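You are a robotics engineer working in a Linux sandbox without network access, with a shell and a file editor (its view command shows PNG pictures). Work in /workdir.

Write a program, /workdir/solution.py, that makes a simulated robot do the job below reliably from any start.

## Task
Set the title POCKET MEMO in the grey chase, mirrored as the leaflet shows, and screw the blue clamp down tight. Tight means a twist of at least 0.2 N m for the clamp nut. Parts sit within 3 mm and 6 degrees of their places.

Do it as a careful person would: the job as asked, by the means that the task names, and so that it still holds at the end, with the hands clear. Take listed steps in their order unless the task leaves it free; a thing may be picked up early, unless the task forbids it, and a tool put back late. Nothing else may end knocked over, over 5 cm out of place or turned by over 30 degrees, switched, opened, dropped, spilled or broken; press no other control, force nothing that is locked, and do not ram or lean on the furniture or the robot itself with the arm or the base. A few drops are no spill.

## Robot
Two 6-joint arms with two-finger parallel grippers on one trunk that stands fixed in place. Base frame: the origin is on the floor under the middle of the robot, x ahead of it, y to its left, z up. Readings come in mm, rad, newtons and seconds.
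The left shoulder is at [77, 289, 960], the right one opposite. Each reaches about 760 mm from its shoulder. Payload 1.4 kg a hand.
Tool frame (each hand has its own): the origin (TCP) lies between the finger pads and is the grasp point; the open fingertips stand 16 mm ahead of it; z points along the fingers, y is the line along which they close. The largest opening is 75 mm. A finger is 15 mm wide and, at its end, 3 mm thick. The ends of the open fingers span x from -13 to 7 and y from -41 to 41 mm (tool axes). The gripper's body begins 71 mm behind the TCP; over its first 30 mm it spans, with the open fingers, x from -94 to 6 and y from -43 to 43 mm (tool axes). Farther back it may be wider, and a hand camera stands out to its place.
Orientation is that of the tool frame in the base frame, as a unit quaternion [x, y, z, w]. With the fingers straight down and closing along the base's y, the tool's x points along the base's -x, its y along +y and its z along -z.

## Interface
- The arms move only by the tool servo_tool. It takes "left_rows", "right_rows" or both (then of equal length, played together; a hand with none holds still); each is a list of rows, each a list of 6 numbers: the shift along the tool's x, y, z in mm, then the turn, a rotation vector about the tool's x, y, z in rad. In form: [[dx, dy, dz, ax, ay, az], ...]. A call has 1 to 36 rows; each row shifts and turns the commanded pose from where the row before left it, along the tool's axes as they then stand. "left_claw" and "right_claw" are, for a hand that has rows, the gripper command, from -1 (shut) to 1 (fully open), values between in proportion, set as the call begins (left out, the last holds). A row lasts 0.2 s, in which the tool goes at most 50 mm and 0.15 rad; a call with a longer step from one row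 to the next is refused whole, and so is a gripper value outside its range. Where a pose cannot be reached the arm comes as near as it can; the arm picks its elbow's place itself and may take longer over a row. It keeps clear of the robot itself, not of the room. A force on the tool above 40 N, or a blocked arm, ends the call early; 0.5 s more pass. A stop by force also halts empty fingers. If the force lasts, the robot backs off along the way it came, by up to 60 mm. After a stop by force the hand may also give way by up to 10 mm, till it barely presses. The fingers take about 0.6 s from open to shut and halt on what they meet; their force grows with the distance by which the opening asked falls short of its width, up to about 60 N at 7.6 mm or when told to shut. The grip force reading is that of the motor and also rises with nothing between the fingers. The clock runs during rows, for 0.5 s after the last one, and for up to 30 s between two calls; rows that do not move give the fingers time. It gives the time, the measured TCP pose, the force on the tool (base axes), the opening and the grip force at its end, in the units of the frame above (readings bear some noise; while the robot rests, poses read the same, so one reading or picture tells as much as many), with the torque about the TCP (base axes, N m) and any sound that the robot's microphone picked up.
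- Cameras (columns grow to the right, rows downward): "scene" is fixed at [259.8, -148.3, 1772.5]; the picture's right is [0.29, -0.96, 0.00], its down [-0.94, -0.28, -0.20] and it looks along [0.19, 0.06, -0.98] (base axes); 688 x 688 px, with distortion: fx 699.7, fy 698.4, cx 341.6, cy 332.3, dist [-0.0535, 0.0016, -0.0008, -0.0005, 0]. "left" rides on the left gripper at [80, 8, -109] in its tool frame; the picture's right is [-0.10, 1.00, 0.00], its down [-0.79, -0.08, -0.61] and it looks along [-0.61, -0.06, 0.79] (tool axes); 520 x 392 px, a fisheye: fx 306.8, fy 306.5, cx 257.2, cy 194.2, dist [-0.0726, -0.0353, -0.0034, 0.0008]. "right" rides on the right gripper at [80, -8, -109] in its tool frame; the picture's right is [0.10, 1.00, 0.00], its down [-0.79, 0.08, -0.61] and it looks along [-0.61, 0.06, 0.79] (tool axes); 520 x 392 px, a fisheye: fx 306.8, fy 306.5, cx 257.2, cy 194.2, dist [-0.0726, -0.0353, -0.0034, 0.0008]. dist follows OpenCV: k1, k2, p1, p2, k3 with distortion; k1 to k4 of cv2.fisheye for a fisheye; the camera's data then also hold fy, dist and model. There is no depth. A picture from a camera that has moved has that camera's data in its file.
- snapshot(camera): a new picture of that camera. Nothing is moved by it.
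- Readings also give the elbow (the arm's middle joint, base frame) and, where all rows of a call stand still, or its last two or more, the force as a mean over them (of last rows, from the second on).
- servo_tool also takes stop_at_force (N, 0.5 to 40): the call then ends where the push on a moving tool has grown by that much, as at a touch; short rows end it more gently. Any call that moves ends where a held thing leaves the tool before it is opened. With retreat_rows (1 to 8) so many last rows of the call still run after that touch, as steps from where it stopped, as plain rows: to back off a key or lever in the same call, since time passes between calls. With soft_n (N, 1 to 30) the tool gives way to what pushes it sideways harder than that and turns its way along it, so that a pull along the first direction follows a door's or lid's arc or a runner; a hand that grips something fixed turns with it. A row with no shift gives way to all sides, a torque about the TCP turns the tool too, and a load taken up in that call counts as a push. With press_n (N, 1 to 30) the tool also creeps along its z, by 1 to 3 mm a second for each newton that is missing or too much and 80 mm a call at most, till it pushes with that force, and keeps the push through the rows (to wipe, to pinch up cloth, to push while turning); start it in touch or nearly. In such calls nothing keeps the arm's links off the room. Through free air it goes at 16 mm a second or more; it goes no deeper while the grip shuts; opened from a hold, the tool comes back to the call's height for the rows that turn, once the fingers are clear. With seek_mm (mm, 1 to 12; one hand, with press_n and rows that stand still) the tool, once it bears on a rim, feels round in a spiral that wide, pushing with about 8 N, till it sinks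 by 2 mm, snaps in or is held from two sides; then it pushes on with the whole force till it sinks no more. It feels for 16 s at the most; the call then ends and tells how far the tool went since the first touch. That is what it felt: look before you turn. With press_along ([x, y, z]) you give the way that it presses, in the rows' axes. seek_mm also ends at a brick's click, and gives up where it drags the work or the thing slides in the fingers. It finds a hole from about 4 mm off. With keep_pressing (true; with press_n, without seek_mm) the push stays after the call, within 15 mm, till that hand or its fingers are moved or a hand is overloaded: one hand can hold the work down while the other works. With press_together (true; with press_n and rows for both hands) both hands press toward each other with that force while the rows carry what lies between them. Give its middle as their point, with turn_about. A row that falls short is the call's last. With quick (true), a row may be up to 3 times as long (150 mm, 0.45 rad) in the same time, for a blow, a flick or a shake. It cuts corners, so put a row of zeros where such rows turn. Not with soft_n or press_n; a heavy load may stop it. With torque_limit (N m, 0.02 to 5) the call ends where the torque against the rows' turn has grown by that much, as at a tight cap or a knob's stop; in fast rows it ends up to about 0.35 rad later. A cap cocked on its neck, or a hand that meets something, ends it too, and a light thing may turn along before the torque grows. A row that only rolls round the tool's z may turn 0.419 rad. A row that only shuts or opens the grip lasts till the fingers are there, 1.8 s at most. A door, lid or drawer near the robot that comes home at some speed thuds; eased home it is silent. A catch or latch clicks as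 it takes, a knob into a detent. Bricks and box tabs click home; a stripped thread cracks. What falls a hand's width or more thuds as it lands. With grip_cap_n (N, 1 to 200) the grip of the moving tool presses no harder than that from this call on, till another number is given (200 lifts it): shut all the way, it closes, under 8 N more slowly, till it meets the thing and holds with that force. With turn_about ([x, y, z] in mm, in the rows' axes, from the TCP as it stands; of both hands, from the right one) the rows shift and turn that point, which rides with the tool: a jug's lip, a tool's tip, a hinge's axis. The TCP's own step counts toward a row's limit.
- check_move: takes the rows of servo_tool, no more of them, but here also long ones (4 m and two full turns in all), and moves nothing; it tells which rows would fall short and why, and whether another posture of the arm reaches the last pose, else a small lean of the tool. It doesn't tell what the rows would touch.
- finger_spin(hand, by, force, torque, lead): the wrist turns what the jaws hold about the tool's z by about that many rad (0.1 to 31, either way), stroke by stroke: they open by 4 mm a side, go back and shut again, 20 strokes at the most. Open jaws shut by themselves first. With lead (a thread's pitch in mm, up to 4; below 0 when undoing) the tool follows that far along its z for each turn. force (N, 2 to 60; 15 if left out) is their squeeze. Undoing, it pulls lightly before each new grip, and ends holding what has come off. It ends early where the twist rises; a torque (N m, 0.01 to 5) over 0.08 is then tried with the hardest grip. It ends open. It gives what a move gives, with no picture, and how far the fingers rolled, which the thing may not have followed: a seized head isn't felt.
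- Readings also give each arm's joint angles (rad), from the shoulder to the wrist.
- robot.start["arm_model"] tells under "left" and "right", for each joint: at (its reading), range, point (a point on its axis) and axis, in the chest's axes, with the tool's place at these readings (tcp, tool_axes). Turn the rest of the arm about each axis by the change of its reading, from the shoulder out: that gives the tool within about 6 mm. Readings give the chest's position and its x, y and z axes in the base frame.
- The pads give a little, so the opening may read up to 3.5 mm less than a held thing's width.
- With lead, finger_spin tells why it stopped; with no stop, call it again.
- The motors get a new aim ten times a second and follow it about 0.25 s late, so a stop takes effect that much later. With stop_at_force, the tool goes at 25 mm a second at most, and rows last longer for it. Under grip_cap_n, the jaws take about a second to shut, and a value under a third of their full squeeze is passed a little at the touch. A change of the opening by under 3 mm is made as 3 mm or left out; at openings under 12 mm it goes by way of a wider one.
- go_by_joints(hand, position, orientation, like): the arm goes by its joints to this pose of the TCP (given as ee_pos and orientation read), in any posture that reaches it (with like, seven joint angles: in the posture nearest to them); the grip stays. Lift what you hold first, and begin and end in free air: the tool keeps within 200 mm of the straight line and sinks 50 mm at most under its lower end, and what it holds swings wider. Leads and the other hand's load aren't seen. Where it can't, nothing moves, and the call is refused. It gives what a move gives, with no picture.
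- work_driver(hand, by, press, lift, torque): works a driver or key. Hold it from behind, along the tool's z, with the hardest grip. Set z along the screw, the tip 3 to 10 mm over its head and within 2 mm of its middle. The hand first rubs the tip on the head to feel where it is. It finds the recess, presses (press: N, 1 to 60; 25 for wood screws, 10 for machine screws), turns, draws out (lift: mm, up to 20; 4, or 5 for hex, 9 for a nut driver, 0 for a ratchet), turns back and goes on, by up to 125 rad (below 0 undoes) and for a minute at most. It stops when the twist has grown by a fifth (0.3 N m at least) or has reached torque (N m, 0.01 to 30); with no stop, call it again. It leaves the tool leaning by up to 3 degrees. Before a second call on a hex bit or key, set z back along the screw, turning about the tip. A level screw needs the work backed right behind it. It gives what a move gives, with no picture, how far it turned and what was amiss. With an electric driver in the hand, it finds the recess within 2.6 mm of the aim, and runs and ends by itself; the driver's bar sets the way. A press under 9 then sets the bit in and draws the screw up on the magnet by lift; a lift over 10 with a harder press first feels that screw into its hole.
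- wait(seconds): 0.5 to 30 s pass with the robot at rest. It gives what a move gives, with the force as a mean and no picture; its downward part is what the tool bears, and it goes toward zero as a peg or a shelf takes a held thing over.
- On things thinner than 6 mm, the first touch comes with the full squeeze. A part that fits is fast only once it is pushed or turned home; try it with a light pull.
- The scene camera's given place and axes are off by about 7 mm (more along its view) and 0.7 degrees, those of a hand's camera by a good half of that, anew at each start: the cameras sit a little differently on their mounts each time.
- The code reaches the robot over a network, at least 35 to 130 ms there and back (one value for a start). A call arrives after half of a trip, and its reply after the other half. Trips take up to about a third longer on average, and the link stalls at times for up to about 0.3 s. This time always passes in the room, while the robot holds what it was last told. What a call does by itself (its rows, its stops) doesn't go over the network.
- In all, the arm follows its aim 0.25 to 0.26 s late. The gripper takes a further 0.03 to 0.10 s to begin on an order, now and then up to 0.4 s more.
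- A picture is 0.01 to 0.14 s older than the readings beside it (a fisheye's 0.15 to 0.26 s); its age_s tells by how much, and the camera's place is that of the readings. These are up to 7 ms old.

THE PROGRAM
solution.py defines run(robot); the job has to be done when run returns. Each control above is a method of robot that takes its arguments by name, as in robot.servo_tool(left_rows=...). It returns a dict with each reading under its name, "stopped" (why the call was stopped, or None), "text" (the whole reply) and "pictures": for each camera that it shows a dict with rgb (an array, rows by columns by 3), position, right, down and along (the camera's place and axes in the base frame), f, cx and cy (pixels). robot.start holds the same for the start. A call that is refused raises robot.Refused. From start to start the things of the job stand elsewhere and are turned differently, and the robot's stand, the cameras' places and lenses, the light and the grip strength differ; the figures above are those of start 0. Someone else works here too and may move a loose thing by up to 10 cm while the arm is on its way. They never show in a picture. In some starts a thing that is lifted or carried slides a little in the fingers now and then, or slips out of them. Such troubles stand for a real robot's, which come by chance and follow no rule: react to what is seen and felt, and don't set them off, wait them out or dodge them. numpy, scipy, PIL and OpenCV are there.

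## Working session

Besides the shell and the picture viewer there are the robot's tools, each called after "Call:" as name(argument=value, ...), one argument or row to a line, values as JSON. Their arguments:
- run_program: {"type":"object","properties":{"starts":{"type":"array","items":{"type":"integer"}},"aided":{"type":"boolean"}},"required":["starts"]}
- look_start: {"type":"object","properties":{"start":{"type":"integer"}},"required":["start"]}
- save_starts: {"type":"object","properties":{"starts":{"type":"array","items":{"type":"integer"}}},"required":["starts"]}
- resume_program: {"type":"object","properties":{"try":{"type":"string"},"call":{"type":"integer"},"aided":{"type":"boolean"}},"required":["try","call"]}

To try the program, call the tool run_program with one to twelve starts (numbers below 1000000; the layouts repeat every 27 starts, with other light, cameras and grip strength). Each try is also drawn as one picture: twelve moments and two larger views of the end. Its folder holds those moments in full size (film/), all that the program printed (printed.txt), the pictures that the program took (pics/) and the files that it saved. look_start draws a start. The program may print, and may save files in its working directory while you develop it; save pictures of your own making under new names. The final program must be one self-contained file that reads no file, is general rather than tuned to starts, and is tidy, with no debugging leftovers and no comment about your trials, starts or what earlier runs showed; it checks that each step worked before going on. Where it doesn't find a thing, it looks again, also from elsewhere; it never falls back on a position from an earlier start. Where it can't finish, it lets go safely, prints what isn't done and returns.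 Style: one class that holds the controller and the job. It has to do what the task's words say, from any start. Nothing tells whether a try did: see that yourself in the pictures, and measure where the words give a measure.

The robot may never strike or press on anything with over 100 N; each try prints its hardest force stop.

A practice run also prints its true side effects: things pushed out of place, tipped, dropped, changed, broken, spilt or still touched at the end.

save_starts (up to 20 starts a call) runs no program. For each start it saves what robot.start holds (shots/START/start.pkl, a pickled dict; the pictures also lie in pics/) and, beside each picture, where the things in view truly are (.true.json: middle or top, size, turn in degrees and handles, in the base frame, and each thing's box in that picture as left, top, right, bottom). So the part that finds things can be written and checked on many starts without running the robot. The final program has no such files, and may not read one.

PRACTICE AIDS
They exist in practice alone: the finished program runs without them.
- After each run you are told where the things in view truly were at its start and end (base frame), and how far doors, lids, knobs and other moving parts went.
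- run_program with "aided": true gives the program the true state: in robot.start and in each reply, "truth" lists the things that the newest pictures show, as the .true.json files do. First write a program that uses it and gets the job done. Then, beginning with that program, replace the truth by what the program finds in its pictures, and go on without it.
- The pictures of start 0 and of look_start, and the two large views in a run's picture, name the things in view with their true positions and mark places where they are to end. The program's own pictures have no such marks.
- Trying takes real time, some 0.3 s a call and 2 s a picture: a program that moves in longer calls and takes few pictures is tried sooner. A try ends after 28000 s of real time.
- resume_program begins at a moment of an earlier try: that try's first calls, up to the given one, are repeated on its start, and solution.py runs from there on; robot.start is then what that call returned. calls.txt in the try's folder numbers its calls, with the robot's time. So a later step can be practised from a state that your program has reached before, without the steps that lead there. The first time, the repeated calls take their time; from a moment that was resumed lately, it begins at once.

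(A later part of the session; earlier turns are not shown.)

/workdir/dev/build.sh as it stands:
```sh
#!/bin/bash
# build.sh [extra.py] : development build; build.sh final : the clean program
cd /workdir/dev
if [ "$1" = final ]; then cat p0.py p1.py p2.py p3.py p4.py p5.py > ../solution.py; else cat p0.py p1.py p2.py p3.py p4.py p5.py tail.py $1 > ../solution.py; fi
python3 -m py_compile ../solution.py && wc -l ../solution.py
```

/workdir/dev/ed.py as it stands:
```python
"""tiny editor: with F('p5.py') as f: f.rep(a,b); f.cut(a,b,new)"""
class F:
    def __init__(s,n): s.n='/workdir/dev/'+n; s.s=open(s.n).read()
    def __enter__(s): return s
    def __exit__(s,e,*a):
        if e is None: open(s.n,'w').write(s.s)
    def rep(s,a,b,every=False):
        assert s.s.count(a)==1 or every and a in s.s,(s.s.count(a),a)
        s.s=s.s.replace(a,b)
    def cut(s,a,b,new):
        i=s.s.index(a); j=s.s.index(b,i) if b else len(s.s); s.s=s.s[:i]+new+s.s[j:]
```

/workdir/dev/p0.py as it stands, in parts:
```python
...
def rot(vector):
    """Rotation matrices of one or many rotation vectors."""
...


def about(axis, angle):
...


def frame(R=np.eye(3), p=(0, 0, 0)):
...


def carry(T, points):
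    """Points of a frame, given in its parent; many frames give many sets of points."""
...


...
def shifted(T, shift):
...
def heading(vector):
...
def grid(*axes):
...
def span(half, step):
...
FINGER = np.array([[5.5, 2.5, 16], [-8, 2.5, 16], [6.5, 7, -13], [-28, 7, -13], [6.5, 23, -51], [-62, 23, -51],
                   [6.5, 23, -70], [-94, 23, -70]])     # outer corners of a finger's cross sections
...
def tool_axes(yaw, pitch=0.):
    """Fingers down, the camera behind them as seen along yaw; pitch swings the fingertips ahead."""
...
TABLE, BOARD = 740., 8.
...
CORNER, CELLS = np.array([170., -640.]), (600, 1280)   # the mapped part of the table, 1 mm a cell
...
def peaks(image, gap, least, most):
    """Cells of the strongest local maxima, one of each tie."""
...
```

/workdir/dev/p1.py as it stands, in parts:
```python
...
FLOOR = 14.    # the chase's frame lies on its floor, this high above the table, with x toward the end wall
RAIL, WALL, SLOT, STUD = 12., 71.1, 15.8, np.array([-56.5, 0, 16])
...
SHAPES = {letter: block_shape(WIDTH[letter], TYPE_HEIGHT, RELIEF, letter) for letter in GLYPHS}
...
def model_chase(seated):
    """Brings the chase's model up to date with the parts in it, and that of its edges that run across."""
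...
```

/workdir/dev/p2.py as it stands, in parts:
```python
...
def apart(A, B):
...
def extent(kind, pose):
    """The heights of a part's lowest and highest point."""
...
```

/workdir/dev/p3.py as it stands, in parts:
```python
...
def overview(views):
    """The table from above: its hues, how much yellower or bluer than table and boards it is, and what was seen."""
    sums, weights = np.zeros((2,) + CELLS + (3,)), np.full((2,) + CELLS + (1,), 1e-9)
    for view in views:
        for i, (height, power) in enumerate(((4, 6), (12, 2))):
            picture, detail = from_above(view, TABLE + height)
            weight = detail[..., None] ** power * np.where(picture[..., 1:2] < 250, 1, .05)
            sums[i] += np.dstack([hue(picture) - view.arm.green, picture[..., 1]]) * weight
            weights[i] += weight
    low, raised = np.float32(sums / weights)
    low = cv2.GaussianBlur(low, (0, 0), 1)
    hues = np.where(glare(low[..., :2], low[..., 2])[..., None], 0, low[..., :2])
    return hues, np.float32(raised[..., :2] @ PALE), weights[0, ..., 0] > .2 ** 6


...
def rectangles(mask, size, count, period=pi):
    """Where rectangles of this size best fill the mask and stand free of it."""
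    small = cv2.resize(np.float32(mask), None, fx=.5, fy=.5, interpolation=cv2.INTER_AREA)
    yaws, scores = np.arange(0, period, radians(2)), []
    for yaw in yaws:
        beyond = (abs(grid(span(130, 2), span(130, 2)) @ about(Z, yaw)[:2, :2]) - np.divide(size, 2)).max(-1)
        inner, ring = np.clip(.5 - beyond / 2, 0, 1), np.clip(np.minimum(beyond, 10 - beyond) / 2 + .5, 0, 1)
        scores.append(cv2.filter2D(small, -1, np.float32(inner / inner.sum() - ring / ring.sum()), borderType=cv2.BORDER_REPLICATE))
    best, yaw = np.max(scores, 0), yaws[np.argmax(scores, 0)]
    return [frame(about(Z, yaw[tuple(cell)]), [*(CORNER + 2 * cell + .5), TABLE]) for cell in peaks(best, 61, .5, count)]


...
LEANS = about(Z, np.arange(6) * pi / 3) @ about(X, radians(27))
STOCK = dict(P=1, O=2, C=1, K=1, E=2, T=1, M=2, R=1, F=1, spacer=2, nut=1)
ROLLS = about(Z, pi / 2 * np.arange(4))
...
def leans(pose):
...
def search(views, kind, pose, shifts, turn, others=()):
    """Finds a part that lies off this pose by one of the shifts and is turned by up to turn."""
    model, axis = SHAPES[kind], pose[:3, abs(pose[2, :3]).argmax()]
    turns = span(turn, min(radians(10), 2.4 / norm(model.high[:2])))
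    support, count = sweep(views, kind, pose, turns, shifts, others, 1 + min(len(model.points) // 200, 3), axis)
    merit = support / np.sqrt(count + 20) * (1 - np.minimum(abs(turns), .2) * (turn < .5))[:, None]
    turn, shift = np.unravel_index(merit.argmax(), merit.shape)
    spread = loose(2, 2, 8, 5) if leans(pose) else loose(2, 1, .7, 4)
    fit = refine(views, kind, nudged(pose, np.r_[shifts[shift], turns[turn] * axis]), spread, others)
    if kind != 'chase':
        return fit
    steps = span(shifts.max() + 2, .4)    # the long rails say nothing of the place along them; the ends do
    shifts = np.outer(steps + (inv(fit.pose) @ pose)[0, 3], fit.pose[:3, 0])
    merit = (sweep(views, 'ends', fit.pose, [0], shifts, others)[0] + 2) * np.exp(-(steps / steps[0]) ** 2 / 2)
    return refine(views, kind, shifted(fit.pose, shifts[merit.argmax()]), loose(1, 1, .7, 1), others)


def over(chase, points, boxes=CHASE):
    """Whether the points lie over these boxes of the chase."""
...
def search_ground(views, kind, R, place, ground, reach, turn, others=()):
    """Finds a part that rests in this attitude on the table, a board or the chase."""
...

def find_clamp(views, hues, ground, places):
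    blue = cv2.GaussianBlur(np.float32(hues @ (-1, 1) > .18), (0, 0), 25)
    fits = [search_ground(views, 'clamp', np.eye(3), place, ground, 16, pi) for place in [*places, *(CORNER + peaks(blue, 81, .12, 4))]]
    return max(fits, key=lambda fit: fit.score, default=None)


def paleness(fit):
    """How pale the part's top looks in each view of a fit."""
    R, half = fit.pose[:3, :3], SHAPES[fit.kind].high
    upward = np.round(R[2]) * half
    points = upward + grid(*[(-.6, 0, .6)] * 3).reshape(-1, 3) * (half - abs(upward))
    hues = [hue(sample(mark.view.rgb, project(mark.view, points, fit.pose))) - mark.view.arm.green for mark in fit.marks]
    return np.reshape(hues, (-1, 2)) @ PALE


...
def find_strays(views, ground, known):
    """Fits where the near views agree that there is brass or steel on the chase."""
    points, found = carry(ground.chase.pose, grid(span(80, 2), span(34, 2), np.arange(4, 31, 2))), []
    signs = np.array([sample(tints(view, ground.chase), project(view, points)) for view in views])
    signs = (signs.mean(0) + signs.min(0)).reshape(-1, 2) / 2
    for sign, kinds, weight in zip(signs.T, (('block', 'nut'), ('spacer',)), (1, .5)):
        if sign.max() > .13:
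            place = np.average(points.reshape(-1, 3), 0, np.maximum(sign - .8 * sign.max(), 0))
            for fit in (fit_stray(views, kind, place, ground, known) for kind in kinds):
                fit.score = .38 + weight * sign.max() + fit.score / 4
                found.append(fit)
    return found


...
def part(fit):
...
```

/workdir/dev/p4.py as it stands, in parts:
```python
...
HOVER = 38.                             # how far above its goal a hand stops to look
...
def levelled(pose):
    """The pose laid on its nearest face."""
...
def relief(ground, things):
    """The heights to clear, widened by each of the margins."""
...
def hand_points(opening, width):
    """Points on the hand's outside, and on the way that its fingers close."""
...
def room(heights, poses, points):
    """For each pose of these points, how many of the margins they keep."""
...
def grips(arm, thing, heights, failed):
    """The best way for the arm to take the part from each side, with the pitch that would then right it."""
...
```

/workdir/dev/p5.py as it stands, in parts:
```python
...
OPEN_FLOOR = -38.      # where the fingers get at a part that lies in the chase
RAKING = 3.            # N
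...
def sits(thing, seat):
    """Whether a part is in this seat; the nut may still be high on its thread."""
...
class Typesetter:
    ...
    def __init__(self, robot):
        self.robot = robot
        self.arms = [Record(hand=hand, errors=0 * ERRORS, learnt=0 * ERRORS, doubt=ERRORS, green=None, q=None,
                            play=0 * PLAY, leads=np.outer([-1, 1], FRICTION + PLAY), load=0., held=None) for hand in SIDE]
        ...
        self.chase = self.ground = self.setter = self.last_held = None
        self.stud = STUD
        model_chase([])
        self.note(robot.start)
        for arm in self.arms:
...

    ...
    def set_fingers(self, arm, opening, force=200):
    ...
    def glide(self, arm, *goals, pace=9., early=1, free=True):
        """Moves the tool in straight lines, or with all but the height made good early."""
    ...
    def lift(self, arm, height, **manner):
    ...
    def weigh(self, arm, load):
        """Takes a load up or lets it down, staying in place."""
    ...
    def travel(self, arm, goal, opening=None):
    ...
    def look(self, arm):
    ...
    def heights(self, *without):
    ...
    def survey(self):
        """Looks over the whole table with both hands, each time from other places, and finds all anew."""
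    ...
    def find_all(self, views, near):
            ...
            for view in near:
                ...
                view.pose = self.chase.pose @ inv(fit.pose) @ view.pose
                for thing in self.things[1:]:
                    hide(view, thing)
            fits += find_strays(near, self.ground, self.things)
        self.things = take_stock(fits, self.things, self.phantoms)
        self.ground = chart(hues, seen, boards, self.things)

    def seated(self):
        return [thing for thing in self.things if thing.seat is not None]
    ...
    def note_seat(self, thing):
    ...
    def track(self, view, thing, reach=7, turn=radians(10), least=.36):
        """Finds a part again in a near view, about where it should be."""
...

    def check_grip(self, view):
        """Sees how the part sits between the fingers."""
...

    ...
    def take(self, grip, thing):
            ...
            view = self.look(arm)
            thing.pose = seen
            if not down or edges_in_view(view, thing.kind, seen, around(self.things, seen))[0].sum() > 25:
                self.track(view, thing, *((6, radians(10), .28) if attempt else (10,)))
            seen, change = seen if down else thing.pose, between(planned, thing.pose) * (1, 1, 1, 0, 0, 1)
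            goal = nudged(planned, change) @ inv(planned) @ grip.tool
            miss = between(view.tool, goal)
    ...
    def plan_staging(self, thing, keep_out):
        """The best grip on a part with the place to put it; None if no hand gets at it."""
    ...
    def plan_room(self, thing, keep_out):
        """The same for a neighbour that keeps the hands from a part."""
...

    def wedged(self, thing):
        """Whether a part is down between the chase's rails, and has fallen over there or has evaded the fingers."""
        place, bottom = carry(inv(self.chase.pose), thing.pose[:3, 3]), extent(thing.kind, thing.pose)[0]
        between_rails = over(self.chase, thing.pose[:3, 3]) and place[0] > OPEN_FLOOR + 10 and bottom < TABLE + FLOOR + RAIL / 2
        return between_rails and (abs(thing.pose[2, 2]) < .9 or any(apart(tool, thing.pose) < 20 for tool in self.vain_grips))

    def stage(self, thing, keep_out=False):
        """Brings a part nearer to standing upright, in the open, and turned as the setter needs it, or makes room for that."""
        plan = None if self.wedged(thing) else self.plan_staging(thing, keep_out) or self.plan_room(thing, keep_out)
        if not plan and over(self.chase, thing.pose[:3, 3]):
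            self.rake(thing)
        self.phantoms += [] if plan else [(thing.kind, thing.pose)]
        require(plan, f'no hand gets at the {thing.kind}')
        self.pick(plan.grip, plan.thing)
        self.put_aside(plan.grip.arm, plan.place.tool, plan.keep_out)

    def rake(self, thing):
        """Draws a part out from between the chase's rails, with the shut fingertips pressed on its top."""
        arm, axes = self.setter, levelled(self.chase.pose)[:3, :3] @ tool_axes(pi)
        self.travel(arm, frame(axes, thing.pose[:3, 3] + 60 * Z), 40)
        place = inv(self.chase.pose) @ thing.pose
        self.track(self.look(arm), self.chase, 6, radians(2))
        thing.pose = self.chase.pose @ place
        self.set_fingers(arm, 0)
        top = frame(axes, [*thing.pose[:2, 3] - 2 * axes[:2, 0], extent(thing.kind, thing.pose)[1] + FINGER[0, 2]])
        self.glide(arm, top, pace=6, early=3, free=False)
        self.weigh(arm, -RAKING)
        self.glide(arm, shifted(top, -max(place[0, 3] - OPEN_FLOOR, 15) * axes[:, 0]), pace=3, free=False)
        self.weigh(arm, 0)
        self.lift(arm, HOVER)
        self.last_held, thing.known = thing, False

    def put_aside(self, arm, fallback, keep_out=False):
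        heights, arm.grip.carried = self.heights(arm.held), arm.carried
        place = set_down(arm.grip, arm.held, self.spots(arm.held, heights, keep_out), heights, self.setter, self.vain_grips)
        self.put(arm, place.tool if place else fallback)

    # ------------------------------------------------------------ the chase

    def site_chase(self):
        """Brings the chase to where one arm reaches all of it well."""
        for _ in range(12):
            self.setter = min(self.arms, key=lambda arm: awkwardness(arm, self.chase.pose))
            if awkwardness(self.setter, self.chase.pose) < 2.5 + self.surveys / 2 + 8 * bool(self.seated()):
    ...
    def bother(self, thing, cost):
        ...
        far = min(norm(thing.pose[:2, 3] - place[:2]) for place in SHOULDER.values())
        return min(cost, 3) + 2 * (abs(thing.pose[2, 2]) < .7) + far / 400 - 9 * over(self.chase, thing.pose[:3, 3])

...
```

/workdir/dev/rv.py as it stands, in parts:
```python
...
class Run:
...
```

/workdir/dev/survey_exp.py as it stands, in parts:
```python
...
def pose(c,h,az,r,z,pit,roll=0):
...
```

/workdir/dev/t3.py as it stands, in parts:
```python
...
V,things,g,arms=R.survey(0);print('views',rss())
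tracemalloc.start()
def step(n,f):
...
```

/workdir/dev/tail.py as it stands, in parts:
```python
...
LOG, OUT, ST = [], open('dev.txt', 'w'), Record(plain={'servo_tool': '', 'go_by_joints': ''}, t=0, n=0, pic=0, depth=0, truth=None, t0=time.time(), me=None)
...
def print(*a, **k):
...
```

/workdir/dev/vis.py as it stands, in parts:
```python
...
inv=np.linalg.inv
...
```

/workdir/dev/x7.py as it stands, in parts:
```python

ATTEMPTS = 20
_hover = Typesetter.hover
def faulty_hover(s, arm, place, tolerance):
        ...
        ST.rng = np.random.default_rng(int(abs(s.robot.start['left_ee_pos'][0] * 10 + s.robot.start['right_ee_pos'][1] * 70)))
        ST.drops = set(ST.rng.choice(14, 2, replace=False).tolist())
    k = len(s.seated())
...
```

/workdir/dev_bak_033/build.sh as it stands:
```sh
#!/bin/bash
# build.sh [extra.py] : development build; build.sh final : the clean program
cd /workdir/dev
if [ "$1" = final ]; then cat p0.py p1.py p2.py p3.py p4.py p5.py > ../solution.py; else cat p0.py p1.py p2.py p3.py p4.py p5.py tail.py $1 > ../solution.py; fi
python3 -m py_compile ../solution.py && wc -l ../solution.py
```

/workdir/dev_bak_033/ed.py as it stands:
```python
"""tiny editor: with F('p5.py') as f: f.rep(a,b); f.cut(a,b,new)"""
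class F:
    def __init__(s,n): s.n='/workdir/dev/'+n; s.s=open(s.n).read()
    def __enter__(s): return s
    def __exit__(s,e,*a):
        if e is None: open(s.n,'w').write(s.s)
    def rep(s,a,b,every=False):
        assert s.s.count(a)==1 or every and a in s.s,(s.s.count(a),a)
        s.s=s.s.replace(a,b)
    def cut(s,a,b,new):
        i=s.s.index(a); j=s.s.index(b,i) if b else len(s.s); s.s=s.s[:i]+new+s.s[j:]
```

```bash
cd /workdir/dev; sed -i "s/^tracemalloc.start()/[aim(v) for v in V]; tracemalloc.start()/" t3.py; python3 t3.py; sed -n 1,143p p2.py
```

```text
import 88
log 131
views 236
mount peak +40 MB, kept +0 MB, rss 286
hue peak +23 MB, kept +0 MB, rss 286
cal peak +47 MB, kept +34 MB, rss 286
overview peak +115 MB, kept +9 MB, rss 407
boards peak +107 MB, kept +0 MB, rss 418
chase peak +211 MB, kept +1 MB, rss 486
chart peak +36 MB, kept +14 MB, rss 486
clamp peak +18 MB, kept +0 MB, rss 486
pieces peak +85 MB, kept +6 MB, rss 486
relief peak +27 MB, kept +12 MB, rss 486
grips peak +7 MB, kept +0 MB, rss 486


# ---------------------------------------------------------------- calibration

def toned(rgb):
    return cv2.GaussianBlur(np.float32((rgb / 130) ** 1.3 * 100), (0, 0), .5)


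def fit_mount(views, mount):
    """The camera's true pose on the hand, from the outline of the open fingers."""
    view = Record(**vars(views[0]))
    view.tone = toned(np.percentile([other.rgb for other in views], 70, axis=0))
    view.free, view.field, view.pose = np.ones_like(view.free), None, mount
    shifts = grid(span(11, .7), span(11, .7), span(10, 2)).reshape(-1, 3) @ mount[:3, :3].T
    support, _ = sweep([view], 'fingers', np.eye(4), [0], shifts)
    fit = refine([view], 'fingers', frame(p=shifts[support.argmax()]), loose(4, 4, .4, .4))
    return inv(fit.pose) @ mount if fit.score > .55 else None


def aim(view):
    """Sets the camera's pose from the arm's model, with its change by the arm's errors and slack."""
    arm, count = view.arm, len(ERRORS)
    trials = np.r_[arm.errors, view.slack] + 1e-4 * np.eye(count + 7, count + 6, -1)
    poses = true_tool(arm.hand, view.q + trials[:, count:], trials[:, :count]) @ arm.mount
    view.pose, view.change = poses[0], between(poses[0], poses[1:]).T / 1e-4


def adjust(views, marks, blurs):
    """Fits the arms' errors, the views' slack and the things' poses to the marks, in ever sharper rounds."""
    arms, things = ({id(item): item for item in items}.values()
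                    for items in ([view.arm for view in views], [mark.thing for mark in marks]))
    for thing in things:
        thing.step = between(thing.guess, thing.pose)
    unknowns = ([(arm.errors, arm.learnt, arm.doubt) for arm in arms] + [(view.slack, 0 * SLACK, SLACK) for view in views]
                + [(thing.step, 0 * thing.step, np.diag(thing.spread)) for thing in things])
    ends = np.cumsum([len(values) for values, _, _ in unknowns])
    cells = {id(values): np.arange(end - len(values), end) for (values, _, _), end in zip(unknowns, ends)}
    for blur in blurs:
        now, expected, doubt = map(np.concatenate, zip(*unknowns))
        matrix, vector = np.diag(doubt ** -2), (expected - now) / doubt ** 2
        for mark in marks:
            view, thing = mark.view, mark.thing
            gap, change = misfit(mark, thing.pose)
            swing = np.cross(view.change[3:].T, thing.pose[:3, 3] - view.pose[:3, 3]).T
            change = change @ np.hstack([-view.change - np.vstack([swing, 0 * swing]), np.eye(6)])
            weights = mark.weights * min(.7, 50 / mark.weights.sum())
            weighted = change.T * weights / (blur ** 2 + np.average(gap ** 2, weights=weights))
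            index = np.concatenate([cells[id(values)] for values in (view.arm.errors, view.slack, thing.step)])
            matrix[np.ix_(index, index)] += weighted @ change
            vector[index] += weighted @ gap
        step = np.linalg.solve(matrix, vector)
        for values, _, _ in unknowns:
            values += step[cells[id(values)]]
        for view in views:
            aim(view)
        for thing in things:
            thing.pose = nudged(thing.guess, thing.step)


def sighted(sighting, height):
    """Where a glyph that was seen would be at this height."""
    eye, pose = sighting.view.pose[:3, 3], sighting.view.pose @ sighting.local
    return frame(about(Z, heading(pose[:3, 0])), eye + (pose[:3, 3] - eye) * (height - eye[2]) / (pose[2, 3] - eye[2]))


def gather(sightings, reach):
    """Joins the sightings of each glyph to a standing letter with its marks."""
    things, top = [], TABLE + BOARD / 2 + TYPE_HEIGHT
    for sighting in sorted(sightings, key=lambda sighting: -sighting.score):
        pose = shifted(sighted(sighting, top), -TYPE_HEIGHT / 2 * Z)
        round_glyph = sighting.kind == 'O'
        alike = [thing for thing in things if thing.kind == sighting.kind and apart(thing.pose, pose) < reach
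                 and (round_glyph or abs(between(thing.pose, pose)[5]) < .35)]
        thing = min(alike, key=lambda thing: apart(thing.pose, pose), default=None)
        if thing is None:
            thing = Record(kind=sighting.kind, pose=pose, guess=pose, spread=loose(40, 5, .01, 10), marks=[], score=0)
            things.append(thing)
        if all(mark.view is not sighting.view for mark in thing.marks):
            points = np.array([X, -X, Y, -Y] * 2) * (0 if round_glyph else 4)
            thing.score += sighting.score - .68
            thing.marks.append(Record(view=sighting.view, thing=thing, points=points + Z * TYPE_HEIGHT / 2,
                                      pixels=project(sighting.view, points, sighting.view.pose @ sighting.local),
                                      normals=np.repeat(np.eye(2), 4, 0), weights=np.ones(8)))
    return sorted(things, key=lambda thing: -thing.score)


def apart(A, B):
    return norm(A[..., :2, 3] - B[..., :2, 3], axis=-1)


def corners(box):
    return grid(*zip(*box)).reshape(-1, 3)


def extent(kind, pose):
    """The heights of a part's lowest and highest point."""
    if kind == 'nut':
        return pose[2, 3] + np.array([-1, 1]) * (NUT_RADIUS * norm(pose[:2, 2]) + NUT_HEIGHT / 2 * abs(pose[2, 2]))
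    return np.sort(carry(pose, corners(SHAPES[kind].bounds))[:, 2])[[0, -1]]


def rested(kind, pose, levels):
    """The pose with the part's lowest point on the nearest of these levels."""
    return shifted(pose, Z * min(np.subtract(levels, extent(kind, pose)[0]), key=abs))


def around(things, pose, reach=110):
    return [thing for thing in things if 3 < norm(thing.pose[:3, 3] - pose[:3, 3]) < reach]


def edge_marks(views, things):
    """The things' edges in each view that shows them well."""
    marks, shifts = [], grid(span(3, 1), span(3, 1), [0]).reshape(-1, 3)
    for thing in things:
        others = around(things, thing.pose)
        for view in views:
            if norm(thing.pose[:3, 3] - view.pose[:3, 3]) > 330:
                continue
            support, count = sweep([view], thing.kind, thing.pose, [0], shifts, others)
            if count.max() > .3 * len(SHAPES[thing.kind].points):
                fit = refine([view], thing.kind, shifted(thing.pose, shifts[support.argmax()]), loose(2, 1.5, .7, 2), others)
                marks += [Record(thing=thing, **vars(mark)) for mark in fit.marks if fit.score > .45]
    return marks


def calibrate(views, levels):
    """Learns the arms' errors from the letters that stand about on these levels, and returns those letters."""
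    for reach, kinds in ((45, 'PCKEMRF'), (20, GLYPHS), (9, GLYPHS)):
        sightings = [one for view in views for one in read_letters(view, TABLE + BOARD / 2 + TYPE_HEIGHT)]
        letters = [thing for thing in gather([one for one in sightings if one.kind in kinds], reach)
                   if thing.score > (.5 if thing.kind == 'T' else .2) and len(thing.marks) > 1]
        adjust(views, [mark for thing in letters for mark in thing.marks], np.geomspace(reach / 2, 1, 6))
    marks = edge_marks(views, letters)
    adjust(views, marks, (1, 1))
    heights, offsets = np.array([thing.pose[2, 3] - TYPE_HEIGHT / 2 for thing in letters]), span(5, .25)
    misses = abs(heights - offsets[:, None] - levels[:, None, None]).min(0)
    offset = offsets[(np.minimum(misses, 2).sum(1) + (offsets / 3) ** 2).argmin()]
    for thing in letters:
        thing.guess = rested(thing.kind, shifted(thing.pose, -offset * Z), levels)
        thing.spread = loose(10, .3 if abs(thing.guess[2, 3] + offset - thing.pose[2, 3]) < 2 else 5, .01, 10)
    adjust(views, marks, (1, 1))
    adjust(views, edge_marks(views, letters), (1, 1))
    return letters
```

```bash
cd /workdir/dev; python3 - <<'EOF'
import cv2,glob,numpy as np,os
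def pics(run,ns):
    F=sorted([f for f in glob.glob('/workdir/runs/%s/pics/*.png'%run) if not os.path.basename(f).startswith('000_')],key=lambda f:int(os.path.basename(f).split('_')[0]))
    out=[]
    for n in ns:
        im=cv2.imread(F[n-1])[30:260,150:370];im=cv2.resize(im,None,fx=1.4,fy=1.4,interpolation=cv2.INTER_CUBIC);cv2.putText(im,str(n),(3,14),0,.5,(255,255,255),1);out.append(im)
    return np.hstack(out)
cv2.imwrite('/workdir/v/r.png',np.vstack([pics('035_start227',[124,152,208,236]),pics('035_start216',[73,101,129,157]),pics('035_start222',[236,264,292,320])]))
EOF
grep -h "find_all" /workdir/runs/035_start227/dev.txt | sed -n 3,7p | grep -o "spacer([^)]*)" | tr '\n' ' '; ./d 035 216 99 188 | grep -v "PRINT\|check\|find_all" | head -40
```

```text
spacer(559.2 -10.0 749.5 y55.7) spacer(366.6 83.2 760.3 y-149.4L) spacer(559.5 -9.9 749.5 y54.5) spacer(367.1 84.0 764.8 y-128.5) spacer(559.8 -9.8 749.3 y55.1) spacer(365.7 85.1 765.8 y40.0L) spacer(559.3 -9.9 749.4 y54.9) spacer(368.3 83.2 765.4 y-128.2L) spacer(559.4 -10.0 749.2 y55.2) spacer(368.9 82.6 765.6 y-129.6L) 510 p099 fill E ======== call 354
510 p099 rake block
552 p100 track chase 0.47/724 (299.1 -2.5 753.3 y-117.8 t0.2) T:cha [ 0.9 -0.5 1.7] y-118 t0
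556 p100 glide miss [-0.7 -0.1 0.4|-0.2 -0.0 0.2]
560 p100 glide miss [2.1 0.7 9.8|0.7 -0.6 0.2] load -3.0
564 p100 glide miss [0.2 -0.5 -0.5|0.1 -0.1 0.0]
564 p100 TROUBLE no hand gets at the block lastfit 0.47/724
646 p127 fill E ======== call 437
646 p127 rake block
688 p128 track chase 0.47/618 (299.0 -3.2 753.1 y-117.8 t0.2) T:cha [1. 0.2 1.9] y-118 t0
692 p128 glide miss [1.3 1.5 2.5|0.5 -0.4 0.1]
696 p128 glide miss [5.3 4.7 7.0|1.4 -1.1 0.1] load -3.0
699 p128 glide miss [0.2 0.3 -0.5|-0.0 0.2 -0.0]
699 p128 TROUBLE no hand gets at the block lastfit 0.47/618
782 p155 fill E ======== call 520
782 p155 rake nut
824 p156 track chase 0.41/567 (298.9 -2.8 753.7 y-117.7 t0.2) T:cha [ 1.1 -0.2 1.3] y-118 t0
828 p156 glide miss [0.4 0.3 0.8|0.3 -0.1 0.2]
831 p156 glide miss [2.5 1.8 9.5|0.5 -0.7 0.2] load -3.0
835 p156 glide miss [0.2 -0.5 -0.7|-0.2 0.2 -0.0]
835 p156 TROUBLE no hand gets at the nut lastfit 0.41/567
919 p183 fill E ======== call 605
919 p183 take block right (329.8 15.2 764.4 y-37.5 t55.2) tool (336.8 9.7 779.2 y-38.2 t39.0) open 38 cost 2.4 call 605
964 p184 track block 0.45/76 (319.9 9.2 766.1 y-28.3 t58.3) T:e [ 9.1 6.8 -1.1] y-39 t54
966 p184 glide miss [-2.0 0.3 0.1|0.4 0.4 -0.0]
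967 p185 track block 0.47/71 (317.5 4.4 765.3 y-27.7 t59.5)
968 p185 glide miss [0.1 1.0 0.1|0.2 0.3 -0.1]
970 p186 track block 0.45/72 (319.3 5.4 765.1 y-28.5 t62.2)
972 p186 glide miss [0.9 1.7 -1.5|0.3 -0.3 0.2]
973 p187 track block 0.44/33 (319.4 -1.3 762.7 y-34.4 t58.2)
975 p187 glide miss [-1.0 -0.7 -0.2|-0.1 0.1 0.1]
977 p187 glide miss [-1.2 -0.1 -1.7|-0.2 0.1 0.0]
978 p188 track block 0.47/33 (318.7 -0.4 762.5 y-29.8 t59.1)
979 p188 TROUBLE the fingers have missed the block lastfit 0.47/33
984 p188 glide miss [-0.6 -0.8 0.1|-0.2 0.1 0.0]
```

View /workdir/v/r.png

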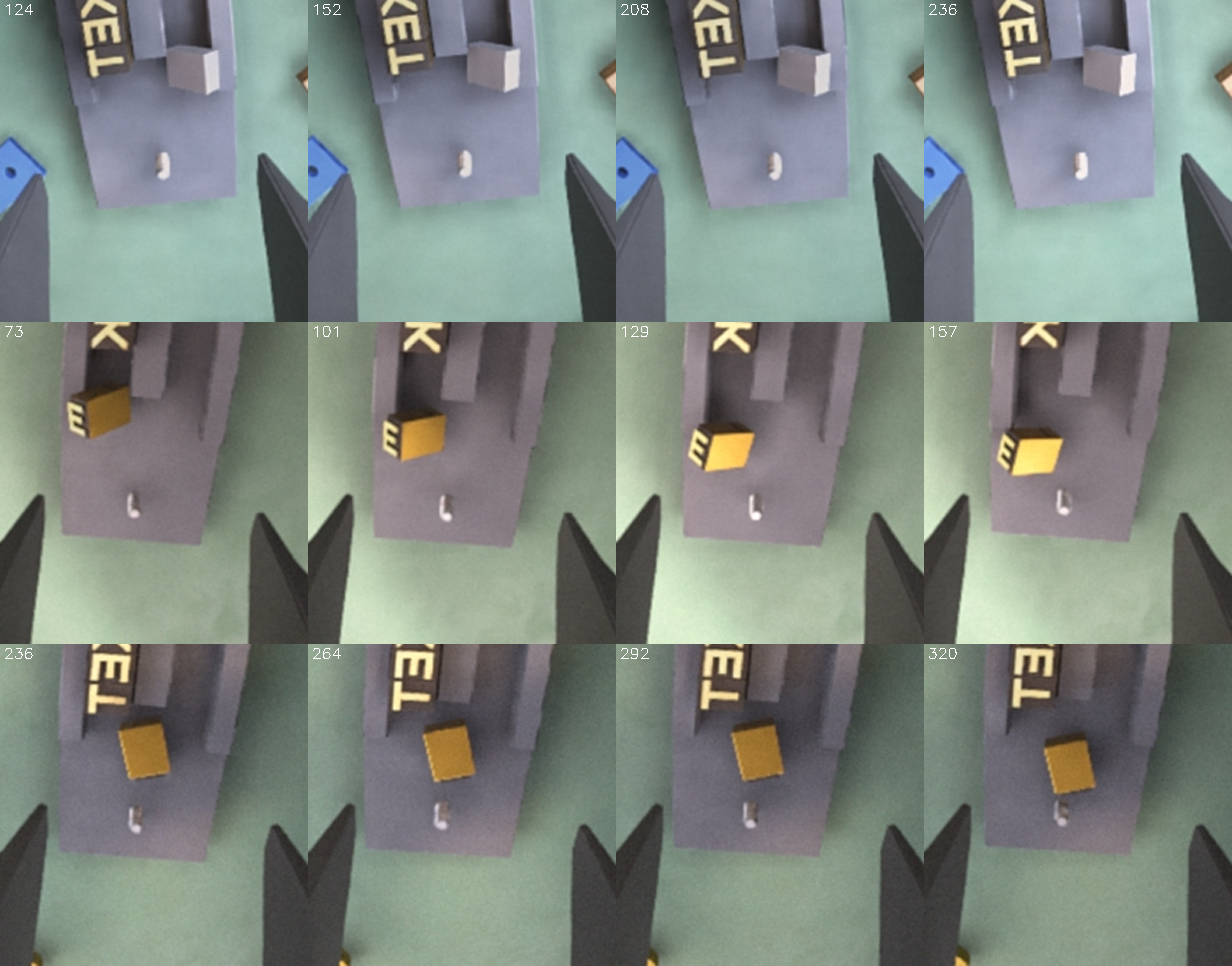

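```bash
cd /workdir/dev; python3 - <<'EOF'
from ed import F
with F('p3.py') as f:
    f.rep("""    yaws, scores = np.arange(0, period, radians(2)), []
    for yaw in yaws:
""","""    best, yaws = np.zeros((2,) + small.shape)
    for yaw in np.arange(0, period, radians(2)):
""")
    f.rep("""        scores.append(cv2.filter2D(small, -1, np.float32(inner / inner.sum() - ring / ring.sum()), borderType=cv2.BORDER_REPLICATE))
    best, yaw = np.max(scores, 0), yaws[np.argmax(scores, 0)]
    return [frame(about(Z, yaw[tuple(cell)]),""","""        score = cv2.filter2D(small, -1, np.float32(inner / inner.sum() - ring / ring.sum()), borderType=cv2.BORDER_REPLICATE)
        best, yaws = np.maximum(best, score), np.where(score > best, yaw, yaws)
    return [frame(about(Z, yaws[tuple(cell)]),""")
    f.rep("sums, weights = np.zeros((2,) + CELLS + (3,)), np.full((2,) + CELLS + (1,), 1e-9)","sums, weights = np.zeros((2,) + CELLS + (3,), np.float32), np.full((2,) + CELLS + (1,), 1e-9, np.float32)")
    f.rep("low, raised = np.float32(sums / weights)","low, raised = sums / weights")
    f.rep("fit.score = .38 + weight * sign.max() + fit.score / 4","fit.score = .5 + (weight * sign.max() + fit.score) / 8")
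    f.rep("    model, axis = SHAPES[kind], pose[:3, abs(pose[2, :3]).argmax()]","    model, axis = SHAPES[kind], Z if kind == 'clamp' else pose[:3, abs(pose[2, :3]).argmax()]")
    f.cut("def find_clamp(","def paleness",'''def find_clamp(views, hues, ground, places):
    """The best fit at these places and the blue patches; failing a level one, the clamp may have fallen on something."""
    patches = CORNER + peaks(cv2.GaussianBlur(np.float32(hues @ (-1, 1) > .18), (0, 0), 25), 81, .12, 4)
    fits = [search_ground(views, 'clamp', np.eye(3), place, ground, 16, pi) for place in [*places, *patches]]
    if max((fit.score for fit in fits), default=0) < .4:
        for place, R in product(patches[:2], TUMBLES):
            fits.append(search_ground(views, 'clamp', R, place, ground, 16, pi))
            fits[-1].score -= .08
    return max(fits, key=lambda fit: fit.score, default=None)


''')
    f.rep("STOCK = dict(","TUMBLES = rot(radians([22 * Y, -18 * Y, 18 * X, -18 * X, 90 * Y, 163 * Y]))    # the clamp propped up, on its nose, on its back\nSTOCK = dict(")
with F('p5.py') as f:
    f.rep("        self.stud = STUD\n","        self.stud, self.raked = STUD, False\n")
    f.cut("    def wedged(self, thing):","    def stage(",'''    def wedged(self, thing):
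        """Whether a block is down between the chase's rails, and leans there or has evaded the fingers."""
        place, bottom = carry(inv(self.chase.pose), thing.pose[:3, 3]), extent(thing.kind, thing.pose)[0]
        between_rails = self.is_stray(thing) and place[0] > OPEN_FLOOR + 10 and bottom < TABLE + FLOOR + RAIL / 2
        return between_rails and (leans(thing.pose) or any(apart(tool, thing.pose) < 20 for tool in self.vain_grips))

''')
    f.cut("        plan = None if self.wedged(thing)","        self.phantoms += [] if plan","""        plan = None
        if self.raked or not self.wedged(thing):
            plan = self.plan_staging(thing, keep_out) or self.plan_room(thing, keep_out)
        self.raked = not plan and self.is_stray(thing)
        if self.raked:
            self.rake(thing)
""")
    f.cut("    def rake(self, thing):","    def put_aside",'''    def rake(self, thing):
        """Draws a part out from between the chase's rails, with the shut fingertips behind it or else pressed on its top."""
        arm, axes = self.setter, levelled(self.chase.pose)[:3, :3] @ tool_axes(pi)
        self.travel(arm, frame(axes, thing.pose[:3, 3] + 60 * Z), 40)
        self.track_stray(self.look(arm), thing)
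        self.set_fingers(arm, 0)
        way = -max(carry(inv(self.chase.pose), thing.pose[:3, 3])[0] - OPEN_FLOOR, 12) * axes[:, 0]
        top = frame(axes, [*thing.pose[:2, 3], extent(thing.kind, thing.pose)[1] + FINGER[0, 2]])
        behind, aside, depth = grid(np.arange(16, 35, 3), span(6, 2), np.arange(4, 17, 2)).reshape(-1, 3).T
        hooks = top @ frame(p=np.stack([behind, aside, depth], 1))
        rooms = room(self.heights(), hooks, hand_points(0, 0))
        for share in (.5, 1):
            rooms = np.minimum(rooms, room(self.heights(thing), shifted(hooks, share * way), hand_points(0, 0)))
        costs = np.array([np.inf, 3, 0, 0, 0])[rooms] + behind / 6 + abs(aside) / 3 - depth / 2
        costs[hooks[:, 2, 3] - FINGER[0, 2] < TABLE + FLOOR + 4] = np.inf
        if np.isfinite(costs.min()):
            start, way = hooks[costs.argmin()], way + (20 - behind[costs.argmin()]) * axes[:, 0]
        else:
            start = top
        self.glide(arm, start, pace=6, early=3, free=False)
        self.weigh(arm, -RAKING * (start is top))
        self.glide(arm, shifted(start, way), pace=3, free=False)
        self.weigh(arm, 0)
        self.lift(arm, HOVER)
        self.last_held, thing.known = thing, False

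''')
    f.rep("    def check_grip(self, view):",'''    def is_stray(self, thing):
        return thing is not self.chase and thing.seat is None and over(self.chase, thing.pose[:3, 3])

    def track_stray(self, view, thing):
        """Finds a part that lies on the chase again by the chase, whose edges would mislead a fit."""
        place = inv(self.chase.pose) @ thing.pose
        self.track(view, self.chase, 6, radians(2))
        thing.pose = self.chase.pose @ place

    def check_grip(self, view):''')
    f.rep("""            thing.pose = seen
            if not down or edges""","""            thing.pose = seen
            if self.is_stray(thing):
                self.track_stray(view, thing)
                seen = thing.pose
            elif not down or edges""")
    f.rep("- 9 * over(self.chase, thing.pose[:3, 3])","- 9 * self.is_stray(thing)")
    f.rep("""        for thing in self.things[1:]:
            if thing.seat is None and over(self.chase, thing.pose[:3, 3]):
                if thing.kind == kind and sits(thing, self.chase.pose @ seat):
                    return self.note_seat(thing)
                while thing.kind != kind and over(self.chase, thing.pose[:3, 3]):
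                    self.stage(thing)
""","""        for thing in filter(self.is_stray, self.things):
            if thing.kind == kind and sits(thing, self.chase.pose @ seat):
                return self.note_seat(thing)
            while thing.kind != kind and self.is_stray(thing):
                self.stage(thing)
""")
EOF
cat > t4.py <<'EOF'
from rv import *
import time
for name,idx in (('035_start217',(1,2,3,4)),('035_start222',(11,12,13))):
    R=Run(name)
    for i in idx:
        V,things,g,arms=R.survey(i);model_chase([t for t in things if t.seat is not None]);hues,odd,seen=overview(V);t0=time.time()
        tr=[t for v in V for t in v.truth if t['name']=='line clamp'][0]
        f=find_clamp(V,hues,g,[]);print(name,i,'%.2f'%f.score,f.pose[:3,3],'yaw %.0f tilt %.0f'%(np.degrees(heading(f.pose[:3,0])),np.degrees(np.arccos(f.pose[2,2]))),tr['centre'],tr['yaw'],tr['tilt'],'%.0fs'%(time.time()-t0))
        if f.score>.25:
            th=part(f);H=relief(g,[t for t in things if t.kind!='clamp']);G=sorted([x for a in arms for x in grips(a,th,H,[])],key=lambda x:x.cost);print('   grips',[(x.arm.hand,round(x.cost,1),x.width,round(x.pitch,2)) for x in G[:3]])
EOF
python3 t4.py; python3 t3.py | tail -9
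```

```text
035_start217 1 0.52 [336.64  -7.13 774.91] yaw -131 tilt 24 [338.0, -10.0, 775.0] -131.0 24 8s
   grips [('right', np.float64(1.4), np.float64(48.0), np.float64(-0.36)), ('left', np.float64(1.4), np.float64(48.0), np.float64(-0.57)), ('left', np.float64(1.5), np.float64(48.0), np.float64(0.67))]
035_start217 2 0.32 [336.5   -7.9  773.82] yaw -132 tilt 23 [338.0, -10.0, 775.0] -131.0 24 7s
   grips [('right', np.float64(1.4), np.float64(48.0), np.float64(-0.35)), ('left', np.float64(1.4), np.float64(48.0), np.float64(-0.56)), ('left', np.float64(1.5), np.float64(48.0), np.float64(0.66))]
035_start217 3 0.50 [336.63  -7.31 774.78] yaw -131 tilt 23 [338.0, -10.0, 775.0] -131.0 24 6s
   grips [('right', np.float64(1.4), np.float64(48.0), np.float64(-0.36)), ('left', np.float64(1.4), np.float64(48.0), np.float64(-0.57)), ('left', np.float64(1.5), np.float64(48.0), np.float64(0.67))]
035_start217 4 0.24 [336.71  -8.67 774.57] yaw -132 tilt 22 [338.0, -10.0, 775.0] -131.0 24 8s
035_start222 11 0.17 [298.74  26.89 764.16] yaw -107 tilt 0 [300.0, 21.0, 776.0] -108.0 19 4s
035_start222 12 0.41 [299.01  22.18 776.11] yaw -107 tilt 19 [300.0, 21.0, 776.0] -108.0 19 3s
   grips [('right', np.float64(2.5), np.float64(48.0), np.float64(-0.33)), ('left', np.float64(2.7), np.float64(48.0), np.float64(0.54)), ('left', np.float64(3.6), np.float64(48.0), np.float64(-0.54))]
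035_start222 13 0.21 [300.12  22.41 773.47] yaw -106 tilt 15 [300.0, 21.0, 776.0] -108.0 19 4s
cal peak +47 MB, kept +34 MB, rss 285
overview peak +88 MB, kept +9 MB, rss 359
boards peak +18 MB, kept +0 MB, rss 359
chase peak +36 MB, kept +1 MB, rss 359
chart peak +36 MB, kept +14 MB, rss 359
clamp peak +18 MB, kept +0 MB, rss 359
pieces peak +85 MB, kept +6 MB, rss 385
relief peak +27 MB, kept +12 MB, rss 385
grips peak +7 MB, kept +0 MB, rss 385
```

```bash
cd /workdir/dev; grep -n "TROUBLE" ../runs/033_start164/dev.txt | cut -c1-140; n=$(grep "missed the nut" ../runs/033_start164/dev.txt | head -1 | awk '{print substr($2,2)+0}'); ./d 033 164 $((n-3)) $((n+1)) | tail -32; echo; ./d 035 230 497 502 | tail -30
```

```text
567: 1345 p192  TROUBLE the fingers have missed the nut lastfit 0.36/1437
1249 p189 twist -1.35 tq 0.07 trail -14 w 24.4
1251 p189 twist -1.42 tq 0.11 trail -11 w 24.4
1253 p189 twist -1.49 tq 0.05 trail -8 w 24.4
1254 p189 twist -1.56 tq 0.02 trail -12 w 24.4
1256 p189 twist -1.63 tq 0.02 trail -14 w 24.4
1258 p189 twist -1.70 tq 0.06 trail -15 w 24.4
1266 p189 twist 1.70 tq -0.01 trail 17 w 40.3
1268 p190 track chase 0.37/1437 (303.8 -29.6 755.1 y-133.1 t0.4) T:cha [ 1.2 -1.4 -0.1] y-133 t0
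1277 p190 twist -1.20 tq 0.02 trail -15 w 25.1
1280 p190 twist -1.28 tq 0.02 trail -18 w 24.8
1282 p190 twist -1.35 tq 0.02 trail -17 w 24.8
1284 p190 twist -1.42 tq 0.01 trail -12 w 24.8
1285 p190 twist -1.49 tq 0.07 trail -16 w 24.8
1287 p190 twist -1.56 tq 0.01 trail -11 w 24.8
1289 p190 twist -1.63 tq 0.07 trail -18 w 24.8
1291 p190 twist -1.70 tq 0.05 trail -13 w 24.8
1298 p190 twist 1.70 tq 0.01 trail 16 w 39.6
1300 p191 track chase 0.36/1443 (303.7 -29.8 755.1 y-133.2 t0.4) T:cha [ 1.3 -1.2 -0.1] y-133 t0
1310 p191 twist -1.20 tq 0.03 trail -19 w 24.8
1313 p191 twist -1.28 tq 0.03 trail -18 w 24.4
1315 p191 twist -1.35 tq 0.05 trail -14 w 24.4
1317 p191 twist -1.42 tq 0.05 trail -18 w 24.4
1320 p191 twist -1.49 tq 0.05 trail -18 w 24.4
1321 p191 twist -1.56 tq 0.03 trail -17 w 24.4
1323 p191 twist -1.63 tq 0.06 trail -15 w 24.4
1325 p191 twist -1.70 tq 0.06 trail -19 w 24.4
1333 p191 twist 1.70 tq 0.00 trail 15 w 40.3
1335 p192 track chase 0.36/1437 (303.9 -29.7 755.2 y-133.1 t0.3) T:cha [ 1.1 -1.3 -0.2] y-133 t0
1344 p192 twist -1.20 tq 0.04 trail -22 w 23.8
1345 p192 TROUBLE the fingers have missed the nut lastfit 0.36/1437
1345 p192 PRINT Looking again: the fingers have missed the nut
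1350 p192 glide miss [0.5 0.2 -0.3|-0.0 0.0 0.0]

2690 p498 twist -1.49 tq 0.03 trail -15 w 24.5
2692 p498 twist -1.56 tq 0.03 trail -10 w 24.5
2693 p498 twist -1.63 tq 0.07 trail -16 w 24.5
2695 p498 twist -1.70 tq 0.04 trail -11 w 24.5
2703 p498 twist 1.70 tq -0.01 trail 9 w 40.5
2705 p499 track chase 0.36/1452 (303.7 -31.2 754.8 y-133.0 t0.1) T:cha [ 3.3 -0.8 0.2] y-133 t0
2714 p499 twist -1.20 tq 0.00 trail -21 w 25.2
2717 p499 twist -1.28 tq 0.07 trail -12 w 24.7
2719 p499 twist -1.35 tq 0.07 trail -17 w 24.7
2721 p499 twist -1.42 tq 0.03 trail -15 w 24.7
2723 p499 twist -1.49 tq 0.06 trail -13 w 24.7
2725 p499 twist -1.56 tq 0.08 trail -15 w 24.7
2727 p499 twist -1.63 tq 0.03 trail -9 w 24.7
2728 p499 twist -1.70 tq 0.02 trail -16 w 24.7
2736 p499 twist 1.70 tq 0.00 trail 11 w 39.8
2738 p500 track chase 0.37/1456 (304.0 -31.2 754.9 y-133.0 t0.1) T:cha [ 3. -0.8 0.1] y-133 t0
2746 p500 SAYS servo_tool {'torque_limit': 0.6} stopped in row 21 (right hand): the held thing left the tool; the commanded pose is now the measured one
2747 p500 twist -1.20 tq 0.00 trail 1 w 0.0
2752 p500 twist -1.20 tq 0.03 trail -15 w 40.0
2754 p500 twist -1.28 tq 0.22 trail -37 w 24.3
2756 p500 twist -1.35 tq 0.27 trail -40 w 24.3
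2758 p500 twist -1.42 tq 0.35 trail -50 w 24.3
2760 p500 twist -1.49 tq 0.42 trail -58 w 24.3
2763 p500 twist -1.56 tq 0.52 trail -64 w 24.5
2766 p500 glide miss [0.9 0.2 0.3|0.2 -0.2 0.0]
2767 p501 track chase 0.41/1541 (305.7 -33.5 754.2 y-132.7 t0.1) T:cha [1.3 1.5 0.8] y-133 t0
2767 p501 track nut 0.72/71 (344.9 8.5 765.2 y-132.7 t0.1) T:nu [ 0.1 1.5 -0.2] y100 t0
2767 p501 confirm nut OFF [-0.9 0.3 -0.1|0.0 0.0 0.0]
2767 p501 PRINT The title is set and the clamp is tight.
2772 p501 END real 2684 s cpu 446 calls 1803 [array([[ -8., -25., -12., -10., -10., -13.],
```

```bash
cd /workdir/dev; python3 - <<'EOF'
from ed import F
with F('x7.py') as f:
    f.rep("ST.drops = set(ST.rng.choice(14, 2, replace=False).tolist())","ST.drops = set(ST.rng.choice(12, 2, replace=False).tolist() + [int(ST.rng.integers(12, 14))])")
    f.rep("ATTEMPTS = 20","ATTEMPTS = 16")
EOF
./build.sh x7.py; cp -r /workdir/dev/p?.py /workdir/dev_bak_033/ 2>/dev/null; rm -f plans.pkl chasefit.pkl fing.pkl t120.pkl; df -h /workdir | tail -1
```

```text
2322 ../solution.py
/dev/vda        252G   15G   67G  19% /
```

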